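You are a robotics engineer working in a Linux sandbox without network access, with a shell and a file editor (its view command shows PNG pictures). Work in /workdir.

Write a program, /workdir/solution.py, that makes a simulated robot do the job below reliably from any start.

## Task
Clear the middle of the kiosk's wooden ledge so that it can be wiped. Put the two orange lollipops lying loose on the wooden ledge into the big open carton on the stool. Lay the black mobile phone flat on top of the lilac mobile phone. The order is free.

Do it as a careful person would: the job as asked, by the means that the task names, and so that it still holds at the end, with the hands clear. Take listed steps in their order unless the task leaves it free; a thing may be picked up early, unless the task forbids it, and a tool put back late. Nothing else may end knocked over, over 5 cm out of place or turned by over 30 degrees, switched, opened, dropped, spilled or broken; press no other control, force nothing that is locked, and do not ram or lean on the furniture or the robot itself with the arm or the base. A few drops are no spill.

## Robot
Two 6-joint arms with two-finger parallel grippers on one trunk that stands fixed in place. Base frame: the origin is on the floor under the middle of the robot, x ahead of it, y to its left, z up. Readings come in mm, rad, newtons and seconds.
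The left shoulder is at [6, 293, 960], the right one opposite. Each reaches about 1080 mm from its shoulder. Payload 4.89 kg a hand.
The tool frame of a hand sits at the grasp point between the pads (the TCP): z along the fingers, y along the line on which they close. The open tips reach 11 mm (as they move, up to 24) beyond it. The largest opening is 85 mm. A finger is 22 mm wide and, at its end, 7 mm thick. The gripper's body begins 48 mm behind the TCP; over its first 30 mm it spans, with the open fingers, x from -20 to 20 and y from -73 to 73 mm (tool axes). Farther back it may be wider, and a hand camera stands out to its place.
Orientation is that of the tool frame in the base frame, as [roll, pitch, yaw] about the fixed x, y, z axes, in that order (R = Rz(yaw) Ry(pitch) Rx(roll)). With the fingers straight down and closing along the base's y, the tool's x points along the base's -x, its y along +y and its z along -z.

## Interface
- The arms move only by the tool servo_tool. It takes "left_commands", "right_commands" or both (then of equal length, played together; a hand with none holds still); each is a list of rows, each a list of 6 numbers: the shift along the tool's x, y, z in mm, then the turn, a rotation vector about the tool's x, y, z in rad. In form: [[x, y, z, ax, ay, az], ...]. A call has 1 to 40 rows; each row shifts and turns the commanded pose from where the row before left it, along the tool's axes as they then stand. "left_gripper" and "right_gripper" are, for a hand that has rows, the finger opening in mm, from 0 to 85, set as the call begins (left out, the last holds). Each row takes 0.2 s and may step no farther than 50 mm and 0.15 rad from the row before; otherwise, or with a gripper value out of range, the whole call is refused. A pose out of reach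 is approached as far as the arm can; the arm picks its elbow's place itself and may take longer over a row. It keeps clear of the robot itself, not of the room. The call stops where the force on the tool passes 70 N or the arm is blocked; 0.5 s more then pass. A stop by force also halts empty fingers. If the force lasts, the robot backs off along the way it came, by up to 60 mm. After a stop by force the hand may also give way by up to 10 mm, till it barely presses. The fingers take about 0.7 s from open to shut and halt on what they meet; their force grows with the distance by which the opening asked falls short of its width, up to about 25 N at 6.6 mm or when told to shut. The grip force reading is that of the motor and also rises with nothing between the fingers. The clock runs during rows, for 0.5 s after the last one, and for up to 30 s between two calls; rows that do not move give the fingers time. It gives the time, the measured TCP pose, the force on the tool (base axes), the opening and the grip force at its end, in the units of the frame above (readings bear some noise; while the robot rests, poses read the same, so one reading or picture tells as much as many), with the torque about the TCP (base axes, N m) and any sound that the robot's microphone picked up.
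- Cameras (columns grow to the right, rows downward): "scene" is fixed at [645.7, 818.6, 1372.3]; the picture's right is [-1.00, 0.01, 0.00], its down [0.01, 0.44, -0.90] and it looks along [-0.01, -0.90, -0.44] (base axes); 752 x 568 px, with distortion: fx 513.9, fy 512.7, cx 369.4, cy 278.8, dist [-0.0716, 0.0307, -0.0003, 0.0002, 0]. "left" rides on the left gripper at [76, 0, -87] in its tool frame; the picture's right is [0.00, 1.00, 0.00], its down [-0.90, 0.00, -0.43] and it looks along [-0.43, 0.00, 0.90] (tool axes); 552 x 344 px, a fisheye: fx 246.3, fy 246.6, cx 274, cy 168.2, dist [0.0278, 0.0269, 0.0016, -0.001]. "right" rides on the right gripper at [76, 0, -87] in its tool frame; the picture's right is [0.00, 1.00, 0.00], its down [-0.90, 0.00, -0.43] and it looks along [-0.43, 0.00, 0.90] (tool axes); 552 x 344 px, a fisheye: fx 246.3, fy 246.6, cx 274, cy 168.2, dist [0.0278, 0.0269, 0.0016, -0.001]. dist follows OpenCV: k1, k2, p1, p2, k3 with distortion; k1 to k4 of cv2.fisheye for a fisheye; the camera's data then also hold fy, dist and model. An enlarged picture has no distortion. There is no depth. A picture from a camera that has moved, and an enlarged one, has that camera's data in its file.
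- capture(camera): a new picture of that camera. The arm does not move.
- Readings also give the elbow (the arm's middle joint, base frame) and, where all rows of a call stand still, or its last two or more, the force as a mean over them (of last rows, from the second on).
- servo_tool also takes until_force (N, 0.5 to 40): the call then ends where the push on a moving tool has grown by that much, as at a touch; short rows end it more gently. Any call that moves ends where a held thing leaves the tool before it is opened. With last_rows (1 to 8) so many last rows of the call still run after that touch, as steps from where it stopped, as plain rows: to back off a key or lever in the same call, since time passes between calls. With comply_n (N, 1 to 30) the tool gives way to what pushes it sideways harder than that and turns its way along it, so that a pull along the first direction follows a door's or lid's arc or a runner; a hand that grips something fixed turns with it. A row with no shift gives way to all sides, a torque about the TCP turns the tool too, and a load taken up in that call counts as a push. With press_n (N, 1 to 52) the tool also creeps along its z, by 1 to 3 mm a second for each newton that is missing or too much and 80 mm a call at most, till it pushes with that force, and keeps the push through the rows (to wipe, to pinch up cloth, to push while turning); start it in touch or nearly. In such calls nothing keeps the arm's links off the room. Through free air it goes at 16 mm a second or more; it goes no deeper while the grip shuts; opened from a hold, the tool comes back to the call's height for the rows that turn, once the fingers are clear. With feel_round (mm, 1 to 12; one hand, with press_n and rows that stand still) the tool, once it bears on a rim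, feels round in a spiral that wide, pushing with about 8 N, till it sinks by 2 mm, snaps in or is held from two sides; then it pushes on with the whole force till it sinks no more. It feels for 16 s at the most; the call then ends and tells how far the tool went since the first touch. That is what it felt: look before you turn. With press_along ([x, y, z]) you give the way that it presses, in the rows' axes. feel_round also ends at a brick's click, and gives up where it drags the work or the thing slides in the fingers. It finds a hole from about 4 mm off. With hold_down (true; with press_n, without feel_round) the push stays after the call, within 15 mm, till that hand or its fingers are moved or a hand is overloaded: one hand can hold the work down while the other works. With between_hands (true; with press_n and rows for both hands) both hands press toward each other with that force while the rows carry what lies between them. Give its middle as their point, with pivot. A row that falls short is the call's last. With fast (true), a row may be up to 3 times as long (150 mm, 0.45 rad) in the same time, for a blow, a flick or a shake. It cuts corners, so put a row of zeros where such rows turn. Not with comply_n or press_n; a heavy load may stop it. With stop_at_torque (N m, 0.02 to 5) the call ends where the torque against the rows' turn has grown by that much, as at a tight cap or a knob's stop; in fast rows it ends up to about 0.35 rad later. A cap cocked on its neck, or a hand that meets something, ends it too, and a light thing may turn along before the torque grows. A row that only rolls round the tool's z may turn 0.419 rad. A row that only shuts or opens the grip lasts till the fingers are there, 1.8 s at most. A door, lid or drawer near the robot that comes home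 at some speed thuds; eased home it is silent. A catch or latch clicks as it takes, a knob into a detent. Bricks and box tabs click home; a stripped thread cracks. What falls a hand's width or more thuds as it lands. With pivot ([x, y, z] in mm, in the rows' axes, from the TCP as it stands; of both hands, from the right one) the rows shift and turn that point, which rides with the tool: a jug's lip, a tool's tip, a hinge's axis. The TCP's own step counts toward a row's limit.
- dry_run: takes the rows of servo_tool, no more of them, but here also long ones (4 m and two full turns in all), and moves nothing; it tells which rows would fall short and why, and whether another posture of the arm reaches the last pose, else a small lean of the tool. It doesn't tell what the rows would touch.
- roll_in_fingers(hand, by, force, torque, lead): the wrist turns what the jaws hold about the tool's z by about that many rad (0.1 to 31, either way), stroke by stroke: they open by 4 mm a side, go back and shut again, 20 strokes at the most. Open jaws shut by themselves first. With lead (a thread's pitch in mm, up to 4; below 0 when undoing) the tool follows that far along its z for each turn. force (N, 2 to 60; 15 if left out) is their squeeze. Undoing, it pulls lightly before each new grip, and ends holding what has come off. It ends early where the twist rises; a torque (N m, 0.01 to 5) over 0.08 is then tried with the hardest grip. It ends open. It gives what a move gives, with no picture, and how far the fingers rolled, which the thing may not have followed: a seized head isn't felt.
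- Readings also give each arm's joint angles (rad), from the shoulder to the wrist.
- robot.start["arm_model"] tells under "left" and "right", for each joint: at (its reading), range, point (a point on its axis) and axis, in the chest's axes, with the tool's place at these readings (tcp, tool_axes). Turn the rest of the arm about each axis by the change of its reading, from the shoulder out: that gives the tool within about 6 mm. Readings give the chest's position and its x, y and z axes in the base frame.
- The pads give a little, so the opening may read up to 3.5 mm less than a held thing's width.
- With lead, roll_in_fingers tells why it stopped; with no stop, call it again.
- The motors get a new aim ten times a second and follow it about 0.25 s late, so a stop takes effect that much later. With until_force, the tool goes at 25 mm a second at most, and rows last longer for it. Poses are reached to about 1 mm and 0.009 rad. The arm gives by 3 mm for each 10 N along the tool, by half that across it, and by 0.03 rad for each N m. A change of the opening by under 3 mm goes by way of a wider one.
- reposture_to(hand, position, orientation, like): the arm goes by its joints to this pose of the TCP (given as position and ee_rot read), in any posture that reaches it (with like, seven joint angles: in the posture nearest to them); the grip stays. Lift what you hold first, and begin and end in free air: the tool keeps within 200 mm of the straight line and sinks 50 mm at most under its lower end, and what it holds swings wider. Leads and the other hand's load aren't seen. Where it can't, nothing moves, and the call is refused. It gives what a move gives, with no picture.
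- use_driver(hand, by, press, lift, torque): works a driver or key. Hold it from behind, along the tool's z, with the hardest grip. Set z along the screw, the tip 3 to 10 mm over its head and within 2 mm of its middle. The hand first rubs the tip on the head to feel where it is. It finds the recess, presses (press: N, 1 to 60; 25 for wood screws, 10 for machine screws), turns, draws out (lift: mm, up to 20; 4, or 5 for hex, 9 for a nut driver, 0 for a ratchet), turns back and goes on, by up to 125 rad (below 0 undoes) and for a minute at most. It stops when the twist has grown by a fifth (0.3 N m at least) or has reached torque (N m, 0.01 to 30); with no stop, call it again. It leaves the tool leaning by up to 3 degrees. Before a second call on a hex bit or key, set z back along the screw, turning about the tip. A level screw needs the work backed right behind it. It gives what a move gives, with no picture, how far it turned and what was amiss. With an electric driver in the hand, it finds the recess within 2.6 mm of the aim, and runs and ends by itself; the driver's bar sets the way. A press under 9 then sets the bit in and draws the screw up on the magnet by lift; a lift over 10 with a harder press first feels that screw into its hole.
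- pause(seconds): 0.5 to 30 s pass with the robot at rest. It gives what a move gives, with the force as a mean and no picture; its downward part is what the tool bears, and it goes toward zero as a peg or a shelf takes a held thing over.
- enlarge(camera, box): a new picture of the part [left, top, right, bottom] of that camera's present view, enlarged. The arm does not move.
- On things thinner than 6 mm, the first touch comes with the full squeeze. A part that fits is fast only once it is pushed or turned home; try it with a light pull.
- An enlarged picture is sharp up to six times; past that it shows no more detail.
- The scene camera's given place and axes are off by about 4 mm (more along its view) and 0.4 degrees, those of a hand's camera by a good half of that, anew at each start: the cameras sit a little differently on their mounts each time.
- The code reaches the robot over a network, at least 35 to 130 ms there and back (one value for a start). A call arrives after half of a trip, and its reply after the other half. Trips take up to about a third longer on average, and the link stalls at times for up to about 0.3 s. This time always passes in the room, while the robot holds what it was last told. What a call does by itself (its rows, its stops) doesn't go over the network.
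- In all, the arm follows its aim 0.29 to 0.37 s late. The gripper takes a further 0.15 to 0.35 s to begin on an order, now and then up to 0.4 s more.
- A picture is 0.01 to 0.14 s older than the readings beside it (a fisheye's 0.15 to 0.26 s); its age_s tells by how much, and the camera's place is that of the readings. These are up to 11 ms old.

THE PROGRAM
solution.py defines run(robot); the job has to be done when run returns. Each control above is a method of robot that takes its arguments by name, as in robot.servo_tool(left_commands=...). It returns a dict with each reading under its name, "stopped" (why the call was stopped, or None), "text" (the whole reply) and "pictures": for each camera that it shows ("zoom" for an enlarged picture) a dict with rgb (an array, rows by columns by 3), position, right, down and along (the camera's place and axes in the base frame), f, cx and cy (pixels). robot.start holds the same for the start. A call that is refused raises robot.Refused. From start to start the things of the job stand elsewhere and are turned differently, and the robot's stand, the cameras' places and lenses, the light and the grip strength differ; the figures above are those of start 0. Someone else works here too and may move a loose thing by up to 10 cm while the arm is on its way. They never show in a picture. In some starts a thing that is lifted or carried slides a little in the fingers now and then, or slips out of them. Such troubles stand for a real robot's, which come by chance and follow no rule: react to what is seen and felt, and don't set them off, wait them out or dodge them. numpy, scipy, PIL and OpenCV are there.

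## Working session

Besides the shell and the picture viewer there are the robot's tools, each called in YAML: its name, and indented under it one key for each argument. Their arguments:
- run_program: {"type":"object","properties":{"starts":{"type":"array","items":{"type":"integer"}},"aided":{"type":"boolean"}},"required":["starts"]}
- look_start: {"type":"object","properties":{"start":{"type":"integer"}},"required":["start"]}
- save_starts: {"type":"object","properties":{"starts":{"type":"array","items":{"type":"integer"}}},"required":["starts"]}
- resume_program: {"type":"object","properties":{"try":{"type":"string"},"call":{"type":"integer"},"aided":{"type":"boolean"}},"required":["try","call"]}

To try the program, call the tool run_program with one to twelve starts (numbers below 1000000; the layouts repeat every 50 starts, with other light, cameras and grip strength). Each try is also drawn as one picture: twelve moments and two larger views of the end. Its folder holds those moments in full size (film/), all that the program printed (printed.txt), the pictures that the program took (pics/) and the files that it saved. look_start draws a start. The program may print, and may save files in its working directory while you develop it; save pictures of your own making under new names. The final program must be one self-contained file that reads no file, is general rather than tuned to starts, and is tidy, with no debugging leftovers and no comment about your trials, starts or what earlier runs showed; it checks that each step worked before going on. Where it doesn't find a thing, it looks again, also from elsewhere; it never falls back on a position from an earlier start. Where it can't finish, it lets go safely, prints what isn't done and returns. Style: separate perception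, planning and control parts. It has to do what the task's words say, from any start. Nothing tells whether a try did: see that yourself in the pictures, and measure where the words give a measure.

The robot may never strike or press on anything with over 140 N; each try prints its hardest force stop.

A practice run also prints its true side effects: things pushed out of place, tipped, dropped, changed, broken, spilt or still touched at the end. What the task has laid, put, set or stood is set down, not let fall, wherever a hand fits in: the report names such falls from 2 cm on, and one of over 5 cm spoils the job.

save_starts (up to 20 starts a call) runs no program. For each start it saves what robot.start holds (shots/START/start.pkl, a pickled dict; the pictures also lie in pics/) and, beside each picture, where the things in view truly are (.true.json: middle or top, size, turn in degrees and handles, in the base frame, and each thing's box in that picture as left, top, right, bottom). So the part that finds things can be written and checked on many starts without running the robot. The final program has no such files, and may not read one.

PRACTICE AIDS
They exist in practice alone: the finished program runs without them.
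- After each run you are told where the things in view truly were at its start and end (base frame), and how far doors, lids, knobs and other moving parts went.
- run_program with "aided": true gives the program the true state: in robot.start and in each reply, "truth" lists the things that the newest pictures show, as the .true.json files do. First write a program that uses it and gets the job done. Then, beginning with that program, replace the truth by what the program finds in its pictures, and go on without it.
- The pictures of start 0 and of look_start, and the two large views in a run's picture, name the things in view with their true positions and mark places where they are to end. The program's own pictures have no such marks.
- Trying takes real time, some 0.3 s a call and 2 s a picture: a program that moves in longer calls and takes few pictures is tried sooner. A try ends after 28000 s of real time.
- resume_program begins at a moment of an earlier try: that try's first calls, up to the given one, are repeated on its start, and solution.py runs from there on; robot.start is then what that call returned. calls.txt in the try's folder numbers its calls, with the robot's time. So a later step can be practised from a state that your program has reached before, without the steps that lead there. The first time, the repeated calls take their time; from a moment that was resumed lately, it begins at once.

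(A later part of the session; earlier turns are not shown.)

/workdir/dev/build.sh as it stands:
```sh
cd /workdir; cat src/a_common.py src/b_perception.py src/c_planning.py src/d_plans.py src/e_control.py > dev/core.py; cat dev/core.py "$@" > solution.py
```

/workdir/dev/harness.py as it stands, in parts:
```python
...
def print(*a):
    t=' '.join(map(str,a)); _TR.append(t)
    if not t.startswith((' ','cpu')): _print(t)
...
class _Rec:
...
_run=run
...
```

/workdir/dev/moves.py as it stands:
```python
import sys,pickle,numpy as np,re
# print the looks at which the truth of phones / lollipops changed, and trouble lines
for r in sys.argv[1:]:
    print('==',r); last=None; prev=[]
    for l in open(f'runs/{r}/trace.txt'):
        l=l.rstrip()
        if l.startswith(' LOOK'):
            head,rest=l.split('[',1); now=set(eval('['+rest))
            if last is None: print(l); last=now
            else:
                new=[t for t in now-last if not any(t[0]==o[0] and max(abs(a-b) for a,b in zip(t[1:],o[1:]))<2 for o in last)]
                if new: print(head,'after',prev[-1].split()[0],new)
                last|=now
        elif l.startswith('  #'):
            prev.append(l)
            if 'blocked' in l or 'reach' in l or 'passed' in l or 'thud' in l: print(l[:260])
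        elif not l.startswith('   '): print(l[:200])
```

run_program:
  starts: [14,15,28,0,2,3,4,5]
  aided: true

```text
start 14: the program crashed; ended at 23 s after 13 calls; force stops 0; side effects: none; picture: runs/021_start14/film.png
truly, at the start (base frame, mm): lollipop middle [984.0, 191.0, 939.0], turned -15.0 degrees; big carton top [684.0, 86.0, 684.0], turned -80.0 degrees; lollipop middle [965.0, 147.0, 939.0], turned -30.0 degrees; mobile phone middle [1028.0, 59.0, 934.0], turned 90.0 degrees; mobile phone middle [987.0, -171.0, 934.0], turned -93.0 degrees; beige rag middle [752.0, 279.0, 923.0], its own corners [[676.0, 315.0, 807.0], [665.0, 233.0, 904.0], [824.0, 249.0, 879.0], [839.0, 299.0, 844.0]], 24% lying open
truly, at the end (base frame, mm): lollipop middle [984.0, 191.0, 939.0], turned -15.0 degrees; lollipop middle [965.0, 147.0, 939.0], turned -30.0 degrees; mobile phone middle [1028.0, 59.0, 934.0], turned 90.0 degrees; mobile phone middle [987.0, -171.0, 934.0], turned -93.0 degrees; key fob middle [967.0, 291.0, 936.0], turned -125.0 degrees; brass door key middle [1008.0, 308.0, 932.0], turned to -0.0 degrees (shut -35.0, open 100.0); steel door key middle [1010.0, 317.0, 934.0], turned to 0.0 degrees (shut -35.0, open 100.0); delivery note middle [1002.0, 319.0, 930.0], its own corners [[904.0, 395.0, 930.0], [900.0, 247.0, 931.0], [1100.0, 242.0, 930.0], [1104.0, 390.0, 930.0]], 100% lying open; delivery note middle [1008.0, 326.0, 931.0], its own corners [[913.0, 407.0, 930.0], [903.0, 259.0, 931.0], [1103.0, 245.0, 930.0], [1113.0, 393.0, 931.0]], 100% lying open; beige rag middle [752.0, 279.0, 923.0], its own corners [[676.0, 315.0, 807.0], [665.0, 233.0, 904.0], [824.0, 249.0, 879.0], [839.0, 299.0, 844.0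]], 24% lying open; chocolate tablet middle [1143.0, 112.0, 875.0], turned 0.0 degrees; round sweet middle [1134.0, 310.0, 1083.0], turned -119.0 degrees; chocolate tablet middle [1143.0, 134.0, 875.0], turned 0.0 degrees; round sweet middle [1127.0, 321.0, 1070.0], turned -170.0 degrees; chocolate tablet middle [1143.0, 155.0, 875.0], turned 0.0 degrees; chocolate tablet middle [1143.0, 176.0, 875.0], turned 0.0 degrees
truly, parts that move: brass door key turns from -35 (shut) to 100 (open) degrees: -0 at the start, -0 to -0 on the way, -0 at the end; steel door key turns from -35 (shut) to 100 (open) degrees: 0 at the start, 0 to 0 on the way, 0 at the end
Traceback (most recent call last):
  File "solution.py", line 1632, in run
    try: _run(_Rec(robot))
         ~~~~^^^^^^^^^^^^^
  File "solution.py", line 1576, in run
    undone = Job(robot).do()
  File "solution.py", line 1570, in do
    undone = {part: step for part, step in undone.items() if not self.persist(step)}
                                                                 ~~~~~~~~~~~~^^^^^^
  File "solution.py", line 1553, in persist
    if step():
       ~~~~^^
  File "solution.py", line 1458, in lollipop_step
    if not (self.survey_ledge(370, all_seen) or scene.lollipops or self.survey_carton(all_seen)):
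            ~~~~~~~~~~~~~~~~~^^^^^^^^^^^^^^^
  File "solution.py", line 1399, in survey_ledge
    scene.lilac = find_lilac_phone(view, ledge) or scene.lilac
                  ~~~~~~~~~~~~~~~~^^^^^^^^^^^^^
  File "solution.py", line 1625, in g
    print('   ',n,_short(r)); _LOG[-1]['found'].append((n,_plain(a[1:]),_plain(r)))
                  ~~~~~~^^^
  File "solution.py", line 1616, in _short
    d=list(vars(x).values()); return '(%.0f,%.0f,%.1f'%(*d[0],d[1]/DEG)+''.join(',%.0f'%a for a in d[2:])+')'
                                                                        ~~~~~~~^^^^^^^^^^^^^^^^^^^^^^^^^^
  File "solution.py", line 1616, in <genexpr>
    d=list(vars(x).values()); return '(%.0f,%.0f,%.1f'%(*d[0],d[1]/DEG)+''.join(',%.0f'%a for a in d[2:])+')'
                                                                                ~~~~~~~^~
TypeError: not all arguments converted during string formatting

start 15: the program crashed; ended at 24 s after 13 calls; force stops 0; side effects: none; picture: runs/021_start15/film.png
truly, at the start (base frame, mm): lollipop middle [984.0, 141.0, 939.0], turned -15.0 degrees; big carton top [684.0, 36.0, 684.0], turned -80.0 degrees; lollipop middle [965.0, 97.0, 939.0], turned -30.0 degrees; mobile phone middle [972.0, -102.0, 934.0], turned -3.0 degrees; mobile phone middle [995.0, -245.0, 934.0], turned -90.0 degrees; beige rag middle [752.0, 229.0, 923.0], its own corners [[676.0, 265.0, 807.0], [665.0, 183.0, 904.0], [824.0, 199.0, 879.0], [839.0, 249.0, 844.0]], 24% lying open
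truly, at the end (base frame, mm): lollipop middle [984.0, 141.0, 939.0], turned -15.0 degrees; big carton top [684.0, 36.0, 684.0], turned -80.0 degrees; lollipop middle [965.0, 97.0, 939.0], turned -30.0 degrees; mobile phone middle [972.0, -102.0, 934.0], turned -3.0 degrees; mobile phone middle [995.0, -245.0, 934.0], turned -90.0 degrees; key fob middle [967.0, 241.0, 936.0], turned -125.0 degrees; brass door key middle [1008.0, 258.0, 932.0], turned to -0.0 degrees (shut -35.0, open 100.0); steel door key middle [1010.0, 267.0, 934.0], turned to 0.0 degrees (shut -35.0, open 100.0); delivery note middle [1002.0, 269.0, 930.0], its own corners [[904.0, 345.0, 930.0], [900.0, 197.0, 931.0], [1100.0, 192.0, 930.0], [1104.0, 340.0, 930.0]], 100% lying open; delivery note middle [1008.0, 276.0, 931.0], its own corners [[913.0, 357.0, 930.0], [903.0, 209.0, 931.0], [1103.0, 195.0, 930.0], [1113.0, 343.0, 931.0]], 100% lying open; beige rag middle [752.0, 229.0, 923.0], its own corners [[676.0, 265.0, 807.0], [665.0, 183.0, 904.0], [824.0, 199.0, 879.0], [839.0, 249.0, 844.0]], 24% lying open; round sweet middle [1134.0, 260.0, 1083.0], turned -119.0 degrees; round sweet middle [1127.0, 271.0, 1070.0], turned -170.0 degrees; chocolate tablet middle [1143.0, 62.0, 875.0], turned 0.0 degrees; chocolate tablet middle [1143.0, 84.0, 875.0], turned 0.0 degrees; chocolate tablet middle [1143.0, 105.0, 875.0], turned 0.0 degrees
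truly, parts that move: brass door key turns from -35 (shut) to 100 (open) degrees: -0 at the start, -0 to -0 on the way, -0 at the end; steel door key turns from -35 (shut) to 100 (open) degrees: 0 at the start, 0 to 0 on the way, 0 at the end
Traceback (most recent call last):
  File "solution.py", line 1632, in run
    try: _run(_Rec(robot))
         ~~~~^^^^^^^^^^^^^
  File "solution.py", line 1576, in run
    undone = Job(robot).do()
  File "solution.py", line 1570, in do
    undone = {part: step for part, step in undone.items() if not self.persist(step)}
                                                                 ~~~~~~~~~~~~^^^^^^
  File "solution.py", line 1553, in persist
    if step():
       ~~~~^^
  File "solution.py", line 1458, in lollipop_step
    if not (self.survey_ledge(370, all_seen) or scene.lollipops or self.survey_carton(all_seen)):
            ~~~~~~~~~~~~~~~~~^^^^^^^^^^^^^^^
  File "solution.py", line 1399, in survey_ledge
    scene.lilac = find_lilac_phone(view, ledge) or scene.lilac
                  ~~~~~~~~~~~~~~~~^^^^^^^^^^^^^
  File "solution.py", line 1625, in g
    print('   ',n,_short(r)); _LOG[-1]['found'].append((n,_plain(a[1:]),_plain(r)))
                  ~~~~~~^^^
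  File "solution.py", line 1616, in _short
    d=list(vars(x).values()); return '(%.0f,%.0f,%.1f'%(*d[0],d[1]/DEG)+''.join(',%.0f'%a for a in d[2:])+')'
                                                                        ~~~~~~~^^^^^^^^^^^^^^^^^^^^^^^^^^
  File "solution.py", line 1616, in <genexpr>
    d=list(vars(x).values()); return '(%.0f,%.0f,%.1f'%(*d[0],d[1]/DEG)+''.join(',%.0f'%a for a in d[2:])+')'
                                                                                ~~~~~~~^~
TypeError: not all arguments converted during string formatting

start 28: the program crashed; ended at 23 s after 13 calls; force stops 0; side effects: none; picture: runs/021_start28/film.png
truly, at the start (base frame, mm): lollipop middle [984.0, 141.0, 939.0], turned -15.0 degrees; big carton top [684.0, 36.0, 684.0], turned -80.0 degrees; lollipop middle [965.0, 98.0, 939.0], turned -30.0 degrees; mobile phone middle [982.0, -62.0, 934.0], turned 163.0 degrees; mobile phone middle [995.0, -245.0, 934.0], turned -90.0 degrees
truly, at the end (base frame, mm): lollipop middle [984.0, 141.0, 939.0], turned -15.0 degrees; big carton top [684.0, 36.0, 684.0], turned -80.0 degrees; lollipop middle [965.0, 98.0, 939.0], turned -30.0 degrees; mobile phone middle [982.0, -62.0, 934.0], turned 163.0 degrees; mobile phone middle [995.0, -245.0, 934.0], turned -90.0 degrees; key fob middle [967.0, 241.0, 936.0], turned -125.0 degrees; brass door key middle [1008.0, 258.0, 932.0], turned to -0.0 degrees (shut -35.0, open 100.0); steel door key middle [1010.0, 267.0, 934.0], turned to 0.0 degrees (shut -35.0, open 100.0); delivery note middle [1002.0, 269.0, 930.0], its own corners [[904.0, 346.0, 930.0], [900.0, 198.0, 931.0], [1100.0, 192.0, 930.0], [1104.0, 340.0, 930.0]],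 100% lying open; delivery note middle [1008.0, 276.0, 931.0], its own corners [[913.0, 357.0, 930.0], [903.0, 209.0, 931.0], [1103.0, 195.0, 930.0], [1113.0, 343.0, 931.0]], 100% lying open; beige rag middle [752.0, 229.0, 923.0], its own corners [[676.0, 265.0, 807.0], [665.0, 183.0, 904.0], [824.0, 199.0, 879.0], [839.0, 250.0, 844.0]], 24% lying open; round sweet middle [1134.0, 260.0, 1083.0], turned -119.0 degrees; chocolate tablet middle [1143.0, 63.0, 875.0], turned 0.0 degrees; round sweet middle [1127.0, 271.0, 1070.0], turned -170.0 degrees; chocolate tablet middle [1143.0, 84.0, 875.0], turned 0.0 degrees; chocolate tablet middle [1143.0, 105.0, 875.0], turned 0.0 degrees
truly, parts that move: brass door key turns from -35 (shut) to 100 (open) degrees: -0 at the start, -0 to -0 on the way, -0 at the end; steel door key turns from -35 (shut) to 100 (open) degrees: 0 at the start, 0 to 0 on the way, 0 at the end
Traceback (most recent call last):
  File "solution.py", line 1632, in run
    try: _run(_Rec(robot))
         ~~~~^^^^^^^^^^^^^
  File "solution.py", line 1576, in run
    undone = Job(robot).do()
  File "solution.py", line 1570, in do
    undone = {part: step for part, step in undone.items() if not self.persist(step)}
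                                                                 ~~~~~~~~~~~~^^^^^^
  File "solution.py", line 1553, in persist
    if step():
       ~~~~^^
  File "solution.py", line 1458, in lollipop_step
    if not (self.survey_ledge(370, all_seen) or scene.lollipops or self.survey_carton(all_seen)):
            ~~~~~~~~~~~~~~~~~^^^^^^^^^^^^^^^
  File "solution.py", line 1399, in survey_ledge
    scene.lilac = find_lilac_phone(view, ledge) or scene.lilac
                  ~~~~~~~~~~~~~~~~^^^^^^^^^^^^^
  File "solution.py", line 1625, in g
    print('   ',n,_short(r)); _LOG[-1]['found'].append((n,_plain(a[1:]),_plain(r)))
                  ~~~~~~^^^
  File "solution.py", line 1616, in _short
    d=list(vars(x).values()); return '(%.0f,%.0f,%.1f'%(*d[0],d[1]/DEG)+''.join(',%.0f'%a for a in d[2:])+')'
                                                                        ~~~~~~~^^^^^^^^^^^^^^^^^^^^^^^^^^
  File "solution.py", line 1616, in <genexpr>
    d=list(vars(x).values()); return '(%.0f,%.0f,%.1f'%(*d[0],d[1]/DEG)+''.join(',%.0f'%a for a in d[2:])+')'
                                                                                ~~~~~~~^~
TypeError: not all arguments converted during string formatting

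start 0: the program crashed; ended at 23 s after 13 calls; force stops 0; side effects: none; picture: runs/021_start0/film.png
truly, at the start (base frame, mm): lollipop middle [934.0, 141.0, 939.0], turned -15.0 degrees; big carton top [634.0, 36.0, 684.0], turned -80.0 degrees; lollipop middle [915.0, 98.0, 939.0], turned -30.0 degrees; mobile phone middle [949.0, -109.0, 934.0], turned 110.0 degrees; mobile phone middle [945.0, -245.0, 934.0], turned -90.0 degrees
truly, at the end (base frame, mm): lollipop middle [934.0, 141.0, 939.0], turned -15.0 degrees; big carton top [634.0, 36.0, 684.0], turned -80.0 degrees; lollipop middle [915.0, 98.0, 939.0], turned -30.0 degrees; mobile phone middle [949.0, -109.0, 934.0], turned 110.0 degrees; mobile phone middle [945.0, -245.0, 934.0], turned -90.0 degrees; key fob middle [917.0, 241.0, 936.0], turned -125.0 degrees; brass door key middle [958.0, 258.0, 932.0], turned to -0.0 degrees (shut -35.0, open 100.0); steel door key middle [960.0, 267.0, 934.0], turned to 0.0 degrees (shut -35.0, open 100.0); delivery note middle [952.0, 269.0, 930.0], its own corners [[854.0, 346.0, 930.0], [850.0, 198.0, 931.0], [1050.0, 192.0, 930.0], [1054.0, 340.0, 930.0]], 100% lying open; delivery note middle [958.0, 276.0, 931.0], its own corners [[863.0, 357.0, 930.0], [853.0, 209.0, 931.0], [1053.0, 195.0, 930.0], [1063.0, 343.0, 931.0]], 100% lying open; beige rag middle [702.0, 229.0, 923.0], its own corners [[626.0, 265.0, 807.0], [615.0, 183.0, 904.0], [774.0, 199.0, 879.0], [789.0, 250.0, 844.0]], 24% lying open; round sweet middle [1084.0, 260.0, 1083.0], turned -119.0 degrees; chocolate tablet middle [1093.0, 63.0, 875.0], turned 0.0 degrees; round sweet middle [1077.0, 271.0, 1070.0], turned -170.0 degrees; chocolate tablet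 middle [1093.0, 84.0, 875.0], turned 0.0 degrees; chocolate tablet middle [1093.0, 105.0, 875.0], turned 0.0 degrees
truly, parts that move: brass door key turns from -35 (shut) to 100 (open) degrees: -0 at the start, -0 to -0 on the way, -0 at the end; steel door key turns from -35 (shut) to 100 (open) degrees: 0 at the start, 0 to 0 on the way, 0 at the end
Traceback (most recent call last):
  File "solution.py", line 1632, in run
    try: _run(_Rec(robot))
         ~~~~^^^^^^^^^^^^^
  File "solution.py", line 1576, in run
    undone = Job(robot).do()
  File "solution.py", line 1570, in do
    undone = {part: step for part, step in undone.items() if not self.persist(step)}
                                                                 ~~~~~~~~~~~~^^^^^^
  File "solution.py", line 1553, in persist
    if step():
       ~~~~^^
  File "solution.py", line 1458, in lollipop_step
    if not (self.survey_ledge(370, all_seen) or scene.lollipops or self.survey_carton(all_seen)):
            ~~~~~~~~~~~~~~~~~^^^^^^^^^^^^^^^
  File "solution.py", line 1399, in survey_ledge
    scene.lilac = find_lilac_phone(view, ledge) or scene.lilac
                  ~~~~~~~~~~~~~~~~^^^^^^^^^^^^^
  File "solution.py", line 1625, in g
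    print('   ',n,_short(r)); _LOG[-1]['found'].append((n,_plain(a[1:]),_plain(r)))
                  ~~~~~~^^^
  File "solution.py", line 1616, in _short
    d=list(vars(x).values()); return '(%.0f,%.0f,%.1f'%(*d[0],d[1]/DEG)+''.join(',%.0f'%a for a in d[2:])+')'
                                                                        ~~~~~~~^^^^^^^^^^^^^^^^^^^^^^^^^^
  File "solution.py", line 1616, in <genexpr>
    d=list(vars(x).values()); return '(%.0f,%.0f,%.1f'%(*d[0],d[1]/DEG)+''.join(',%.0f'%a for a in d[2:])+')'
                                                                                ~~~~~~~^~
TypeError: not all arguments converted during string formatting

start 2: the program crashed; ended at 23 s after 13 calls; force stops 0; side effects: none; picture: runs/021_start2/film.png
truly, at the start (base frame, mm): lollipop middle [934.0, 141.0, 939.0], turned -15.0 degrees; big carton top [634.0, 36.0, 684.0], turned -80.0 degrees; lollipop middle [915.0, 97.0, 939.0], turned -30.0 degrees; mobile phone middle [910.0, -66.0, 934.0], turned -166.0 degrees; mobile phone middle [945.0, -245.0, 934.0], turned -90.0 degrees
truly, at the end (base frame, mm): lollipop middle [934.0, 141.0, 939.0], turned -15.0 degrees; big carton top [634.0, 36.0, 684.0], turned -80.0 degrees; lollipop middle [915.0, 97.0, 939.0], turned -30.0 degrees; mobile phone middle [910.0, -66.0, 934.0], turned -166.0 degrees; mobile phone middle [945.0, -245.0, 934.0], turned -90.0 degrees; key fob middle [917.0, 241.0, 936.0], turned -125.0 degrees; brass door key middle [958.0, 258.0, 932.0], turned to -0.0 degrees (shut -35.0, open 100.0); steel door key middle [960.0, 267.0, 934.0], turned to 0.0 degrees (shut -35.0, open 100.0); delivery note middle [952.0, 269.0, 930.0], its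 own corners [[854.0, 345.0, 930.0], [850.0, 197.0, 931.0], [1050.0, 192.0, 930.0], [1054.0, 340.0, 930.0]], 100% lying open; delivery note middle [958.0, 276.0, 931.0], its own corners [[863.0, 357.0, 930.0], [853.0, 209.0, 931.0], [1053.0, 195.0, 930.0], [1063.0, 343.0, 931.0]], 100% lying open; beige rag middle [702.0, 229.0, 923.0], its own corners [[626.0, 265.0, 807.0], [615.0, 183.0, 904.0], [774.0, 199.0, 879.0], [789.0, 249.0, 844.0]], 24% lying open; round sweet middle [1084.0, 260.0, 1083.0], turned -119.0 degrees; chocolate tablet middle [1093.0, 62.0, 875.0], turned 0.0 degrees; round sweet middle [1077.0, 271.0, 1070.0], turned -170.0 degrees; chocolate tablet middle [1093.0, 84.0, 875.0], turned 0.0 degrees; chocolate tablet middle [1093.0, 105.0, 875.0], turned 0.0 degrees
truly, parts that move: brass door key turns from -35 (shut) to 100 (open) degrees: -0 at the start, -0 to -0 on the way, -0 at the end; steel door key turns from -35 (shut) to 100 (open) degrees: 0 at the start, 0 to 0 on the way, 0 at the end
Traceback (most recent call last):
  File "solution.py", line 1632, in run
    try: _run(_Rec(robot))
         ~~~~^^^^^^^^^^^^^
  File "solution.py", line 1576, in run
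    undone = Job(robot).do()
  File "solution.py", line 1570, in do
    undone = {part: step for part, step in undone.items() if not self.persist(step)}
                                                                 ~~~~~~~~~~~~^^^^^^
  File "solution.py", line 1553, in persist
    if step():
       ~~~~^^
  File "solution.py", line 1458, in lollipop_step
    if not (self.survey_ledge(370, all_seen) or scene.lollipops or self.survey_carton(all_seen)):
            ~~~~~~~~~~~~~~~~~^^^^^^^^^^^^^^^
  File "solution.py", line 1399, in survey_ledge
    scene.lilac = find_lilac_phone(view, ledge) or scene.lilac
                  ~~~~~~~~~~~~~~~~^^^^^^^^^^^^^
  File "solution.py", line 1625, in g
    print('   ',n,_short(r)); _LOG[-1]['found'].append((n,_plain(a[1:]),_plain(r)))
                  ~~~~~~^^^
  File "solution.py", line 1616, in _short
    d=list(vars(x).values()); return '(%.0f,%.0f,%.1f'%(*d[0],d[1]/DEG)+''.join(',%.0f'%a for a in d[2:])+')'
                                                                        ~~~~~~~^^^^^^^^^^^^^^^^^^^^^^^^^^
  File "solution.py", line 1616, in <genexpr>
    d=list(vars(x).values()); return '(%.0f,%.0f,%.1f'%(*d[0],d[1]/DEG)+''.join(',%.0f'%a for a in d[2:])+')'
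                                                                                ~~~~~~~^~
TypeError: not all arguments converted during string formatting

start 3: the program crashed; ended at 23 s after 13 calls; force stops 0; side effects: none; picture: runs/021_start3/film.png
truly, at the start (base frame, mm): lollipop middle [934.0, 191.0, 939.0], turned -15.0 degrees; big carton top [634.0, 86.0, 684.0], turned -80.0 degrees; lollipop middle [915.0, 147.0, 939.0], turned -30.0 degrees; mobile phone middle [932.0, -5.0, 934.0], turned 26.0 degrees; mobile phone middle [945.0, -195.0, 934.0], turned -90.0 degrees; beige rag middle [702.0, 279.0, 923.0], its own corners [[626.0, 315.0, 807.0], [615.0, 233.0, 904.0], [774.0, 249.0, 879.0], [789.0, 299.0, 844.0]], 24% lying open; big carton middle [543.0, 94.0, 836.0], turned -80.0 degrees
truly, at the end (base frame, mm): lollipop middle [934.0, 191.0, 939.0], turned -15.0 degrees; lollipop middle [915.0, 147.0, 939.0], turned -30.0 degrees; mobile phone middle [932.0, -5.0, 934.0], turned 26.0 degrees; mobile phone middle [945.0, -195.0, 934.0], turned -90.0 degrees; key fob middle [917.0, 291.0, 936.0], turned -125.0 degrees; brass door key middle [958.0, 308.0, 932.0], turned to -0.0 degrees (shut -35.0, open 100.0); steel door key middle [960.0, 317.0, 934.0], turned to 0.0 degrees (shut -35.0, open 100.0); delivery note middle [952.0, 319.0, 930.0], its own corners [[854.0, 395.0, 930.0], [850.0, 247.0, 931.0], [1050.0, 242.0, 930.0], [1054.0, 390.0, 930.0]], 100% lying open; delivery note middle [958.0, 326.0, 931.0], its own corners [[863.0, 407.0, 930.0], [853.0, 259.0, 931.0], [1053.0, 245.0, 930.0], [1063.0, 393.0, 931.0]], 100% lying open; beige rag middle [702.0, 279.0, 923.0], its own corners [[626.0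, 315.0, 807.0], [615.0, 233.0, 904.0], [774.0, 249.0, 879.0], [789.0, 299.0, 844.0]], 24% lying open; round sweet middle [1084.0, 310.0, 1083.0], turned -119.0 degrees; round sweet middle [1077.0, 321.0, 1070.0], turned -170.0 degrees; chocolate tablet middle [1093.0, 112.0, 875.0], turned 0.0 degrees; chocolate tablet middle [1093.0, 134.0, 875.0], turned 0.0 degrees; chocolate tablet middle [1093.0, 155.0, 875.0], turned 0.0 degrees; round sweet middle [1097.0, 308.0, 1070.0], turned -137.0 degrees
truly, parts that move: brass door key turns from -35 (shut) to 100 (open) degrees: -0 at the start, -0 to -0 on the way, -0 at the end; steel door key turns from -35 (shut) to 100 (open) degrees: 0 at the start, 0 to 0 on the way, 0 at the end
Traceback (most recent call last):
  File "solution.py", line 1632, in run
    try: _run(_Rec(robot))
         ~~~~^^^^^^^^^^^^^
  File "solution.py", line 1576, in run
    undone = Job(robot).do()
  File "solution.py", line 1570, in do
    undone = {part: step for part, step in undone.items() if not self.persist(step)}
                                                                 ~~~~~~~~~~~~^^^^^^
  File "solution.py", line 1553, in persist
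    if step():
       ~~~~^^
  File "solution.py", line 1458, in lollipop_step
    if not (self.survey_ledge(370, all_seen) or scene.lollipops or self.survey_carton(all_seen)):
            ~~~~~~~~~~~~~~~~~^^^^^^^^^^^^^^^
  File "solution.py", line 1399, in survey_ledge
    scene.lilac = find_lilac_phone(view, ledge) or scene.lilac
                  ~~~~~~~~~~~~~~~~^^^^^^^^^^^^^
  File "solution.py", line 1625, in g
    print('   ',n,_short(r)); _LOG[-1]['found'].append((n,_plain(a[1:]),_plain(r)))
                  ~~~~~~^^^
  File "solution.py", line 1616, in _short
    d=list(vars(x).values()); return '(%.0f,%.0f,%.1f'%(*d[0],d[1]/DEG)+''.join(',%.0f'%a for a in d[2:])+')'
                                                                        ~~~~~~~^^^^^^^^^^^^^^^^^^^^^^^^^^
  File "solution.py", line 1616, in <genexpr>
    d=list(vars(x).values()); return '(%.0f,%.0f,%.1f'%(*d[0],d[1]/DEG)+''.join(',%.0f'%a for a in d[2:])+')'
                                                                                ~~~~~~~^~
TypeError: not all arguments converted during string formatting

start 4: the program crashed; ended at 24 s after 13 calls; force stops 0; side effects: none; picture: runs/021_start4/film.png
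truly, at the start (base frame, mm): lollipop middle [984.0, 191.0, 939.0], turned -15.0 degrees; big carton top [684.0, 86.0, 684.0], turned -80.0 degrees; lollipop middle [965.0, 147.0, 939.0], turned -30.0 degrees; mobile phone middle [1001.0, 1.0, 934.0], turned -4.0 degrees; mobile phone middle [995.0, -195.0, 934.0], turned -90.0 degrees; beige rag middle [752.0, 279.0, 923.0], its own corners [[676.0, 315.0, 807.0], [665.0, 233.0, 904.0], [824.0, 249.0, 879.0], [839.0, 299.0, 844.0]], 24% lying open
truly, at the end (base frame, mm): lollipop middle [984.0, 191.0, 939.0], turned -15.0 degrees; lollipop middle [965.0, 147.0, 939.0], turned -30.0 degrees; mobile phone middle [1001.0, 1.0, 934.0], turned -4.0 degrees; mobile phone middle [995.0, -195.0, 934.0], turned -90.0 degrees; key fob middle [967.0, 291.0, 936.0], turned -125.0 degrees; brass door key middle [1008.0, 308.0, 932.0], turned to -0.0 degrees (shut -35.0, open 100.0); steel door key middle [1010.0, 317.0, 934.0], turned to 0.0 degrees (shut -35.0, open 100.0); delivery note middle [1002.0, 319.0, 930.0], its own corners [[904.0, 395.0, 930.0], [900.0, 247.0, 931.0], [1100.0, 242.0, 930.0], [1104.0, 390.0, 930.0]], 100% lying open; delivery note middle [1008.0, 326.0, 931.0], its own corners [[913.0, 407.0, 930.0], [903.0, 259.0, 931.0], [1103.0, 245.0, 930.0], [1113.0, 393.0, 931.0]], 100% lying open; beige rag middle [752.0, 279.0, 923.0], its own corners [[676.0, 315.0, 807.0], [665.0, 233.0, 904.0], [824.0, 249.0, 879.0], [839.0, 299.0, 844.0]], 24% lying open; round sweet middle [1134.0, 310.0, 1083.0], turned -119.0 degrees; round sweet middle [1127.0, 321.0, 1070.0], turned -170.0 degrees; chocolate tablet middle [1143.0, 112.0, 875.0], turned 0.0 degrees; chocolate tablet middle [1143.0, 134.0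, 875.0], turned 0.0 degrees; chocolate tablet middle [1143.0, 155.0, 875.0], turned 0.0 degrees; round sweet middle [1147.0, 308.0, 1070.0], turned -137.0 degrees
truly, parts that move: brass door key turns from -35 (shut) to 100 (open) degrees: -0 at the start, -0 to -0 on the way, -0 at the end; steel door key turns from -35 (shut) to 100 (open) degrees: 0 at the start, 0 to 0 on the way, 0 at the end
Traceback (most recent call last):
  File "solution.py", line 1632, in run
    try: _run(_Rec(robot))
         ~~~~^^^^^^^^^^^^^
  File "solution.py", line 1576, in run
    undone = Job(robot).do()
  File "solution.py", line 1570, in do
    undone = {part: step for part, step in undone.items() if not self.persist(step)}
                                                                 ~~~~~~~~~~~~^^^^^^
  File "solution.py", line 1553, in persist
    if step():
       ~~~~^^
  File "solution.py", line 1458, in lollipop_step
    if not (self.survey_ledge(370, all_seen) or scene.lollipops or self.survey_carton(all_seen)):
            ~~~~~~~~~~~~~~~~~^^^^^^^^^^^^^^^
  File "solution.py", line 1399, in survey_ledge
    scene.lilac = find_lilac_phone(view, ledge) or scene.lilac
                  ~~~~~~~~~~~~~~~~^^^^^^^^^^^^^
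  File "solution.py", line 1625, in g
    print('   ',n,_short(r)); _LOG[-1]['found'].append((n,_plain(a[1:]),_plain(r)))
                  ~~~~~~^^^
  File "solution.py", line 1616, in _short
    d=list(vars(x).values()); return '(%.0f,%.0f,%.1f'%(*d[0],d[1]/DEG)+''.join(',%.0f'%a for a in d[2:])+')'
                                                                        ~~~~~~~^^^^^^^^^^^^^^^^^^^^^^^^^^
  File "solution.py", line 1616, in <genexpr>
    d=list(vars(x).values()); return '(%.0f,%.0f,%.1f'%(*d[0],d[1]/DEG)+''.join(',%.0f'%a for a in d[2:])+')'
                                                                                ~~~~~~~^~
TypeError: not all arguments converted during string formatting

start 5: the program crashed; ended at 23 s after 13 calls; force stops 0; side effects: none; picture: runs/021_start5/film.png
truly, at the start (base frame, mm): lollipop middle [884.0, 141.0, 939.0], turned -15.0 degrees; big carton top [584.0, 36.0, 684.0], turned -80.0 degrees; lollipop middle [865.0, 97.0, 939.0], turned -30.0 degrees; mobile phone middle [918.0, -103.0, 934.0], turned 175.0 degrees; mobile phone middle [895.0, -245.0, 934.0], turned -90.0 degrees; beige rag middle [652.0, 229.0, 923.0], its own corners [[576.0, 265.0, 807.0], [565.0, 183.0, 904.0], [724.0, 199.0, 879.0], [739.0, 249.0, 844.0]], 24% lying open
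truly, at the end (base frame, mm): lollipop middle [884.0, 141.0, 939.0], turned -15.0 degrees; lollipop middle [865.0, 97.0, 939.0], turned -30.0 degrees; mobile phone middle [918.0, -103.0, 934.0], turned 175.0 degrees; mobile phone middle [895.0, -245.0, 934.0], turned -90.0 degrees; key fob middle [867.0, 241.0, 936.0], turned -125.0 degrees; brass door key middle [908.0, 258.0, 932.0], turned to -0.0 degrees (shut -35.0, open 100.0); steel door key middle [910.0, 267.0, 934.0], turned to 0.0 degrees (shut -35.0, open 100.0); delivery note middle [902.0, 269.0, 930.0], its own corners [[804.0, 345.0, 930.0], [800.0, 197.0, 931.0], [1000.0, 192.0, 930.0], [1004.0, 340.0, 930.0]], 100% lying open; delivery note middle [908.0, 276.0, 931.0], its own corners [[813.0, 357.0, 930.0], [803.0, 209.0, 931.0], [1003.0, 195.0, 930.0], [1013.0, 343.0, 931.0]], 100% lying open; beige rag middle [652.0, 229.0, 923.0], its own corners [[576.0, 265.0, 807.0], [565.0, 183.0, 904.0], [724.0, 199.0, 879.0], [739.0, 249.0, 844.0]], 24% lying open; round sweet middle [1034.0, 260.0, 1083.0], turned -119.0 degrees; chocolate tablet middle [1043.0, 62.0, 875.0], turned 0.0 degrees; round sweet middle [1027.0, 271.0, 1070.0], turned -170.0 degrees; chocolate tablet middle [1043.0, 84.0, 875.0], turned 0.0 degrees; chocolate tablet middle [1043.0, 105.0, 875.0], turned 0.0 degrees; round sweet middle [1047.0, 258.0, 1070.0], turned -137.0 degrees
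truly, parts that move: brass door key turns from -35 (shut) to 100 (open) degrees: -0 at the start, -0 to -0 on the way, -0 at the end; steel door key turns from -35 (shut) to 100 (open) degrees: 0 at the start, 0 to 0 on the way, 0 at the end
Traceback (most recent call last):
  File "solution.py", line 1632, in run
    try: _run(_Rec(robot))
         ~~~~^^^^^^^^^^^^^
  File "solution.py", line 1576, in run
    undone = Job(robot).do()
  File "solution.py", line 1570, in do
    undone = {part: step for part, step in undone.items() if not self.persist(step)}
                                                                 ~~~~~~~~~~~~^^^^^^
  File "solution.py", line 1553, in persist
    if step():
       ~~~~^^
  File "solution.py", line 1458, in lollipop_step
    if not (self.survey_ledge(370, all_seen) or scene.lollipops or self.survey_carton(all_seen)):
            ~~~~~~~~~~~~~~~~~^^^^^^^^^^^^^^^
  File "solution.py", line 1399, in survey_ledge
    scene.lilac = find_lilac_phone(view, ledge) or scene.lilac
                  ~~~~~~~~~~~~~~~~^^^^^^^^^^^^^
  File "solution.py", line 1625, in g
    print('   ',n,_short(r)); _LOG[-1]['found'].append((n,_plain(a[1:]),_plain(r)))
                  ~~~~~~^^^
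  File "solution.py", line 1616, in _short
    d=list(vars(x).values()); return '(%.0f,%.0f,%.1f'%(*d[0],d[1]/DEG)+''.join(',%.0f'%a for a in d[2:])+')'
                                                                        ~~~~~~~^^^^^^^^^^^^^^^^^^^^^^^^^^
  File "solution.py", line 1616, in <genexpr>
    d=list(vars(x).values()); return '(%.0f,%.0f,%.1f'%(*d[0],d[1]/DEG)+''.join(',%.0f'%a for a in d[2:])+')'
                                                                                ~~~~~~~^~
TypeError: not all arguments converted during string formatting
```

```bash
cd /workdir && rm -rf runs/021_* && python - <<'E'
s=open('dev/harness.py').read()
s=s.replace("''.join(',%.0f'%a for a in d[2:])+')'","''.join(',%.0f'%a for a in d[2:3])+')'")
s=s.replace("    try: _run(_Rec(robot))\n","    try: _run(_Rec(robot))\n    except Exception as e:\n        import traceback; _TR.append(traceback.format_exc()); print('CRASH',repr(e)[:150])\n")
open('dev/harness.py','w').write(s)
E
sh dev/build.sh dev/harness.py
```

```text
(no output)
```

run_program:
  starts: [14,15,28]
  aided: true

```text
start 14: the program ran to its end; ended at 600 s after 342 calls; force stops 0; side effects: none; picture: runs/022_start14/film.png
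truly, at the start (base frame, mm): lollipop middle [984.0, 191.0, 939.0], turned -15.0 degrees; big carton top [684.0, 86.0, 684.0], turned -80.0 degrees; lollipop middle [965.0, 147.0, 939.0], turned -30.0 degrees; mobile phone middle [1028.0, 59.0, 934.0], turned 90.0 degrees; mobile phone middle [987.0, -171.0, 934.0], turned -93.0 degrees; beige rag middle [752.0, 279.0, 923.0], its own corners [[676.0, 315.0, 807.0], [665.0, 233.0, 904.0], [824.0, 249.0, 879.0], [839.0, 299.0, 844.0]], 24% lying open
truly, at the end (base frame, mm): mobile phone middle [989.0, -172.0, 943.0], turned 87.0 degrees; mobile phone middle [990.0, -172.0, 934.0], turned -93.0 degrees; beige rag middle [752.0, 279.0, 923.0], its own corners [[676.0, 315.0, 807.0], [665.0, 233.0, 904.0], [824.0, 249.0, 879.0], [839.0, 299.0, 844.0]], 24% lying open
truly, parts that move: brass door key turns from -35 (shut) to 100 (open) degrees: -0 at the start, -0 to -0 on the way, -0 at the end; steel door key turns from -35 (shut) to 100 (open) degrees: 0 at the start, 0 to 0 on the way, 0 at the end
Setback: the thing is no longer where it was seen
Setback: the lilac phone was not felt under the black one
Setback: the lilac phone was not felt under the black one
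Setback: the lilac phone was not felt under the black one
Setback: a finger came down on something
Setback: the thing is no longer where it was seen
Setback: the lilac phone was not felt under the black one
Setback: the lilac phone was not felt under the black one
Setback: the lilac phone was not felt under the black one
Setback: the lilac phone was not felt under the black one
Not done: the black phone is to lie on the lilac phone

start 15: the program ran to its end; ended at 291 s after 150 calls; force stops 0; side effects: none; picture: runs/022_start15/film.png
truly, at the start (base frame, mm): lollipop middle [984.0, 141.0, 939.0], turned -15.0 degrees; big carton top [684.0, 36.0, 684.0], turned -80.0 degrees; lollipop middle [965.0, 97.0, 939.0], turned -30.0 degrees; mobile phone middle [972.0, -102.0, 934.0], turned -3.0 degrees; mobile phone middle [995.0, -245.0, 934.0], turned -90.0 degrees; beige rag middle [752.0, 229.0, 923.0], its own corners [[676.0, 265.0, 807.0], [665.0, 183.0, 904.0], [824.0, 199.0, 879.0], [839.0, 249.0, 844.0]], 24% lying open
truly, at the end (base frame, mm): lollipop middle [701.0, 45.0, 694.0], turned 75.0 degrees; mobile phone middle [994.0, -245.0, 943.0], turned -93.0 degrees; mobile phone middle [995.0, -245.0, 934.0], turned -90.0 degrees
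truly, parts that move: brass door key turns from -35 (shut) to 100 (open) degrees: -0 at the start, -0 to -0 on the way, -0 at the end; steel door key turns from -35 (shut) to 100 (open) degrees: 0 at the start, 0 to 0 on the way, 0 at the end
Setback: the held thing slipped out of the fingers
Done: the middle of the ledge is clear.

start 28: the program ran to its end; ended at 214 s after 113 calls; force stops 0; side effects: none; picture: runs/022_start28/film.png
truly, at the start (base frame, mm): lollipop middle [984.0, 141.0, 939.0], turned -15.0 degrees; big carton top [684.0, 36.0, 684.0], turned -80.0 degrees; lollipop middle [965.0, 98.0, 939.0], turned -30.0 degrees; mobile phone middle [982.0, -62.0, 934.0], turned 163.0 degrees; mobile phone middle [995.0, -245.0, 934.0], turned -90.0 degrees
truly, at the end (base frame, mm): lollipop middle [700.0, 47.0, 694.0], turned 74.0 degrees; mobile phone middle [995.0, -245.0, 943.0], turned 88.0 degrees; mobile phone middle [995.0, -245.0, 934.0], turned -90.0 degrees
truly, parts that move: brass door key turns from -35 (shut) to 100 (open) degrees: -0 at the start, -0 to -0 on the way, -0 at the end; steel door key turns from -35 (shut) to 100 (open) degrees: 0 at the start, 0 to 0 on the way, 0 at the end
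Done: the middle of the ledge is clear.
```

```bash
cd /workdir && python dev/moves.py 022_start14 022_start15 | cut -c1-220; cat dev/tr.sh
```

```text
== 022_start14
 LOOK 0 views_from<locate_furniture<persist [('lol', 984, 191, 939, -15, 8), ('lol', 965, 147, 939, -30, 8), ('mob', 1028, 59, 934, 90, 0), ('mob', 987, -171, 934, -93, 0)]
 LOOK 6 lay_lollipop<lollipop_step<persist  after #25 [('lol', 667, 101, 1041, 128, 19), ('lol', 813, -30, 694, -168, 8)]
 LOOK 7 views_from<survey_carton<lollipop_step  after #36 [('lol', 669, 102, 694, 134, 46)]
 LOOK 11 lay_lollipop<lollipop_step<persist  after #53 [('lol', 749, 50, 1041, 47, 11)]
 LOOK 12 views_from<survey_carton<lollipop_step  after #64 [('lol', 743, 54, 694, 55, 8)]
 LOOK 16 come_down<slide_phone<phone_step  after #81 [('mob', 997, 104, 934, 90, 0)]
Setback: the thing is no longer where it was seen
 LOOK 20 views_from<survey_ledge<phone_step  after #102 [('mob', 1004, -19, 934, 129, 0)]
 LOOK 24 carry_phone<phone_step<persist  after #118 [('mob', 986, -170, 960, 88, 1)]
 LOOK 25 carry_phone<phone_step<persist  after #121 [('mob', 987, -171, 944, 88, 0)]
 LOOK 30 carry_phone<phone_step<persist  after #145 [('mob', 983, -170, 967, 88, 0), ('mob', 983, -170, 958, -93, 0)]
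 LOOK 31 carry_phone<phone_step<persist  after #148 [('mob', 983, -170, 936, -93, 0), ('mob', 983, -170, 945, 88, 0)]
Setback: the lilac phone was not felt under the black one
 LOOK 37 carry_phone<phone_step<persist  after #176 [('mob', 985, -170, 945, 88, 0), ('mob', 985, -170, 936, -92, 0)]
Setback: the lilac phone was not felt under the black one
Setback: the lilac phone was not felt under the black one
 LOOK 44 views_from<survey_ledge<phone_step  after #213 [('mob', 989, -173, 943, 87, 0), ('mob', 990, -173, 934, -93, 0)]
Setback: a finger came down on something
Setback: the thing is no longer where it was seen
 LOOK 52 carry_phone<phone_step<persist  after #246 [('mob', 985, -171, 959, -92, 0)]
Setback: the lilac phone was not felt under the black one
Setback: the lilac phone was not felt under the black one
Setback: the lilac phone was not felt under the black one
 LOOK 69 carry_phone<phone_step<persist  after #325 [('mob', 989, -170, 944, 87, 0)]
Setback: the lilac phone was not felt under the black one
Not done: the black phone is to lie on the lilac phone
cpu 21.011168124
== 022_start15
 LOOK 0 views_from<locate_furniture<persist [('lol', 984, 141, 939, -15, 8), ('lol', 965, 97, 939, -30, 8), ('mob', 972, -102, 934, -3, 0), ('mob', 995, -245, 934, -90, 0)]
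 LOOK 6 lay_lollipop<lollipop_step<persist  after #25 [('lol', 700, 49, 1042, 74, 35), ('lol', 813, -80, 694, -168, 8)]
 LOOK 7 views_from<survey_carton<lollipop_step  after #36 [('lol', 697, 49, 694, 76, 46)]
 LOOK 11 lay_lollipop<lollipop_step<persist  after #53 [('lol', 767, 7, 1044, 34, 17), ('lol', 813, -82, 694, -169, 8)]
 LOOK 12 views_from<survey_carton<lollipop_step  after #64 [('lol', 761, 12, 694, 40, 8), ('lol', 701, 45, 694, 75, 46)]
 LOOK 17 views_from<survey_ledge<phone_step  after #88 [('mob', 994, -60, 934, -26, 0)]
 LOOK 20 views_from<survey_ledge<phone_step  after #100 [('mob', 995, -88, 934, -43, 0)]
Setback: the held thing slipped out of the fingers
 LOOK 24 views_from<survey_ledge<phone_step  after #120 [('mob', 1004, -189, 941, -84, 8)]
 LOOK 27 carry_phone<phone_step<persist  after #131 [('mob', 1004, -187, 941, -84, 8)]
 LOOK 28 carry_phone<phone_step<persist  after #136 [('mob', 997, -245, 960, -93, 0)]
 LOOK 29 carry_phone<phone_step<persist  after #139 [('mob', 994, -245, 944, -93, 0)]
Done: the middle of the ledge is clear.
cpu 13.400170748
# usage: tr.sh run firstLOOK lastLOOK [lol|mob]   (drops the other kind from the truth)
k=${4:-none}; [ $k = lol ] && d=mob || d=lol; [ $k = none ] && d=xxx
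awk -v a=" LOOK $2 " -v b=" LOOK $3 " 'index($0,a)==1{p=1} p{print} index($0,b)==1{getline; print; exit}' /workdir/runs/$1/trace.txt | sed -e "s/('$d[^)]*)\(, \)\?//g; s/ \[\]$//; s/(left hand): \|(right hand): //; s/the force on the tool changed.*muc[h a]*/TOUCH/; s/<persist//; s/views_from<//; s/'//g" | ( [ $k = lol ] && grep -v "find_lilac\|find_black" || cat ) | cut -c1-190
```

```bash
cd /workdir && sh dev/tr.sh 022_start14 24 32 mob; cat dev/lg.py; python dev/lg.py dev/a.jpg 2 700 022_start14:25,26,27,28
```

```text
 LOOK 24 carry_phone<phone_step [(mob, 986, -170, 960, 88, 1), (mob, 987, -171, 934, -93, 0)]
    lilac_phone_has_moved False
  #121 t259.7 right rows10 {until_force: 5.0} [982.2, -170.1, 958.9] w 75.4 gf 26.7 F [0.3, -1.2, -0.4] row 9 TOUCH
 LOOK 25 carry_phone<phone_step [(mob, 987, -171, 944, 88, 0), (mob, 987, -171, 934, -93, 0)]
  #125 t262.8 right rows1 {} [982.5, -170.6, 958.9] w 75.4 gf 26.4 F [0.3, 0.3, 0.3] 
  #126 t264.1 right rows1 {right_gripper: 80.0} [982.3, -170.6, 958.7] w 80.5 gf 0.1 F [-0.9, 0, -0.7] 
  #127 t265.9 right rows6 {} [982.2, -170.4, 993.5] w 80.5 gf 0.1 F [-1.3, 0.3, 0.8] 
  #128 t271.8 right rows26 {} [919.7, -109.6, 1069.5] w 80.5 gf 0.0 F [0, 0, 0.9] 
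  #129 t273.1 right rows1 {right_gripper: 85.0} [919.6, -109.7, 1069.6] w 85.3 gf 0.0 F [0.6, 1, -0.5] 
 LOOK 26 survey_ledge<phone_step [(mob, 987, -171, 943, 88, 0), (mob, 987, -171, 934, -93, 0)]
    find_lollipops
    find_lilac_phone None
    find_black_phone (991,-171,-2.5,930)
  #132 t281.0 right rows26 {} [988.2, -173.1, 994.5] w 85.3 gf 0.1 F [-0.1, 0.3, -1.3] 
 LOOK 27 come_down<take<carry_phone [(mob, 987, -171, 943, 88, 0), (mob, 987, -171, 934, -93, 0)]
    shows_phone True
  #135 t283.5 right rows3 {} [989.1, -172.2, 961.2] w 85.3 gf 0.0 F [0.2, -0.2, 0.3] 
  #136 t286.1 right rows9 {until_force: 4.0} [989.5, -170.8, 943.9] w 85.3 gf 0.0 F [-0.5, 0.5, 1.2] row 9 TOUCH
 LOOK 28 come_down<take<carry_phone [(mob, 987, -171, 943, 88, 0), (mob, 987, -171, 934, -93, 0)]
    shows_phone True
  #139 t288.1 right rows1 {} [990.1, -172.1, 947.4] w 85.3 gf 0.0 F [0.7, -0.2, 0.5] 
  #140 t290.2 right rows1 {right_gripper: 0.0} [990, -171.8, 947.9] w 75.0 gf 26.8 F [-1.1, -0.2, 0.3] 
 LOOK 29 carry_phone<phone_step [(mob, 986, -172, 943, 88, 0), (mob, 987, -172, 934, -93, 0)]
  #144 t294.0 right rows4 {} [990.1, -172, 971.4] w 75.0 gf 26.6 F [0, -0.3, -3.9] 
  #145 t295.0 right rows2 {} [986.4, -170.2, 972.0] w 75.0 gf 26.9 F [0.6, -0.2, -3.7] 
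 LOOK 30 carry_phone<phone_step [(mob, 983, -170, 967, 88, 0), (mob, 983, -170, 958, -93, 0)]
    lilac_phone_has_moved False
  #148 t298.9 right rows10 {until_force: 5.0} [986.4, -170.2, 949.2] w 75.0 gf 26.7 F [-0.9, -0.2, -3.6] 
 LOOK 31 carry_phone<phone_step [(mob, 983, -170, 945, 88, 0), (mob, 983, -170, 936, -93, 0)]
Setback: the lilac phone was not felt under the black one
  #151 t301.1 right rows2 {} [988.9, -171.7, 972.1] w 75.0 gf 27.1 F [-0.1, -0.5, -2.9] 
  #152 t304.3 right rows12 {until_force: 4.0} [990.9, -171.7, 948.0] w 75.0 gf 26.5 F [-0.2, -0.1, -1.7] row 12 the force on the tool changed by as mu
  #154 t306.2 right rows1 {} [990.2, -171.6, 949.2] w 75.0 gf 26.9 F [-0.2, 0.2, -3.6] 
  #155 t307.5 right rows1 {right_gripper: 85.0} [990.2, -171.5, 949.5] w 85.1 gf 0.1 F [0.5, -0.3, 0.4] 
  #156 t308.9 right rows4 {} [989.2, -172.1, 979.3] w 85.1 gf 0.0 F [1.1, -0.1, 0.5] 
  #157 t314.8 right rows26 {} [919.3, -110.9, 1069.9] w 85.1 gf 0.1 F [-1, -0.1, 0.2] 
 LOOK 32 survey_ledge<phone_step [(mob, 987, -171, 943, 88, 0), (mob, 987, -171, 934, -92, 0)]
    find_lollipops
import sys,pickle,cv2,numpy as np
# usage: lg.py out cols width run:idx,idx ...
out,cols,w=sys.argv[1],int(sys.argv[2]),int(sys.argv[3]); ims=[]
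for a in sys.argv[4:]:
    r,ii=a.split(':'); L=pickle.load(open(f'runs/{r}/log.pkl','rb'))
    for i in (range(len(L)) if ii=='all' else map(int,ii.split(','))):
        e=L[i]; im=np.asarray(e['picture']['rgb'])[...,::-1].astype(np.uint8).copy()
        im=cv2.resize(im,(w,im.shape[0]*w//im.shape[1]),interpolation=cv2.INTER_CUBIC if w>im.shape[1] else cv2.INTER_AREA)
        cv2.putText(im,f'{r}:{i} {e["tag"]}',(3,12),0,.4,(0,255,255)); ims.append(im)
        z=e['axes'][:,2]
        if ii!='all': print(r,i,e['position'].round(),'lean',round(np.degrees(np.arccos(-z[2]))),'head',round(np.degrees(np.arctan2(z[1],z[0]))),'y',e['axes'][:,1].round(2),'cam',np.round(e['picture']['position']))
while len(ims)%cols: ims.append(ims[0]*0)
cv2.imwrite(out,np.vstack([np.hstack(ims[k:k+cols]) for k in range(0,len(ims),cols)]))
022_start14 25 [ 982. -171.  959.] lean 36 head -2 y [0.04 1.   0.  ] cam [ 870. -165.  984.]
022_start14 26 [ 920. -110. 1070.] lean 25 head 0 y [ 0. -1.  0.] cam [ 952. -109. 1180.]
022_start14 27 [ 988. -173.  995.] lean 21 head -2 y [0.04 1.   0.  ] cam [ 887. -168. 1049.]
022_start14 28 [ 990. -171.  944.] lean 21 head -2 y [0.04 1.   0.  ] cam [ 888. -166.  999.]
```

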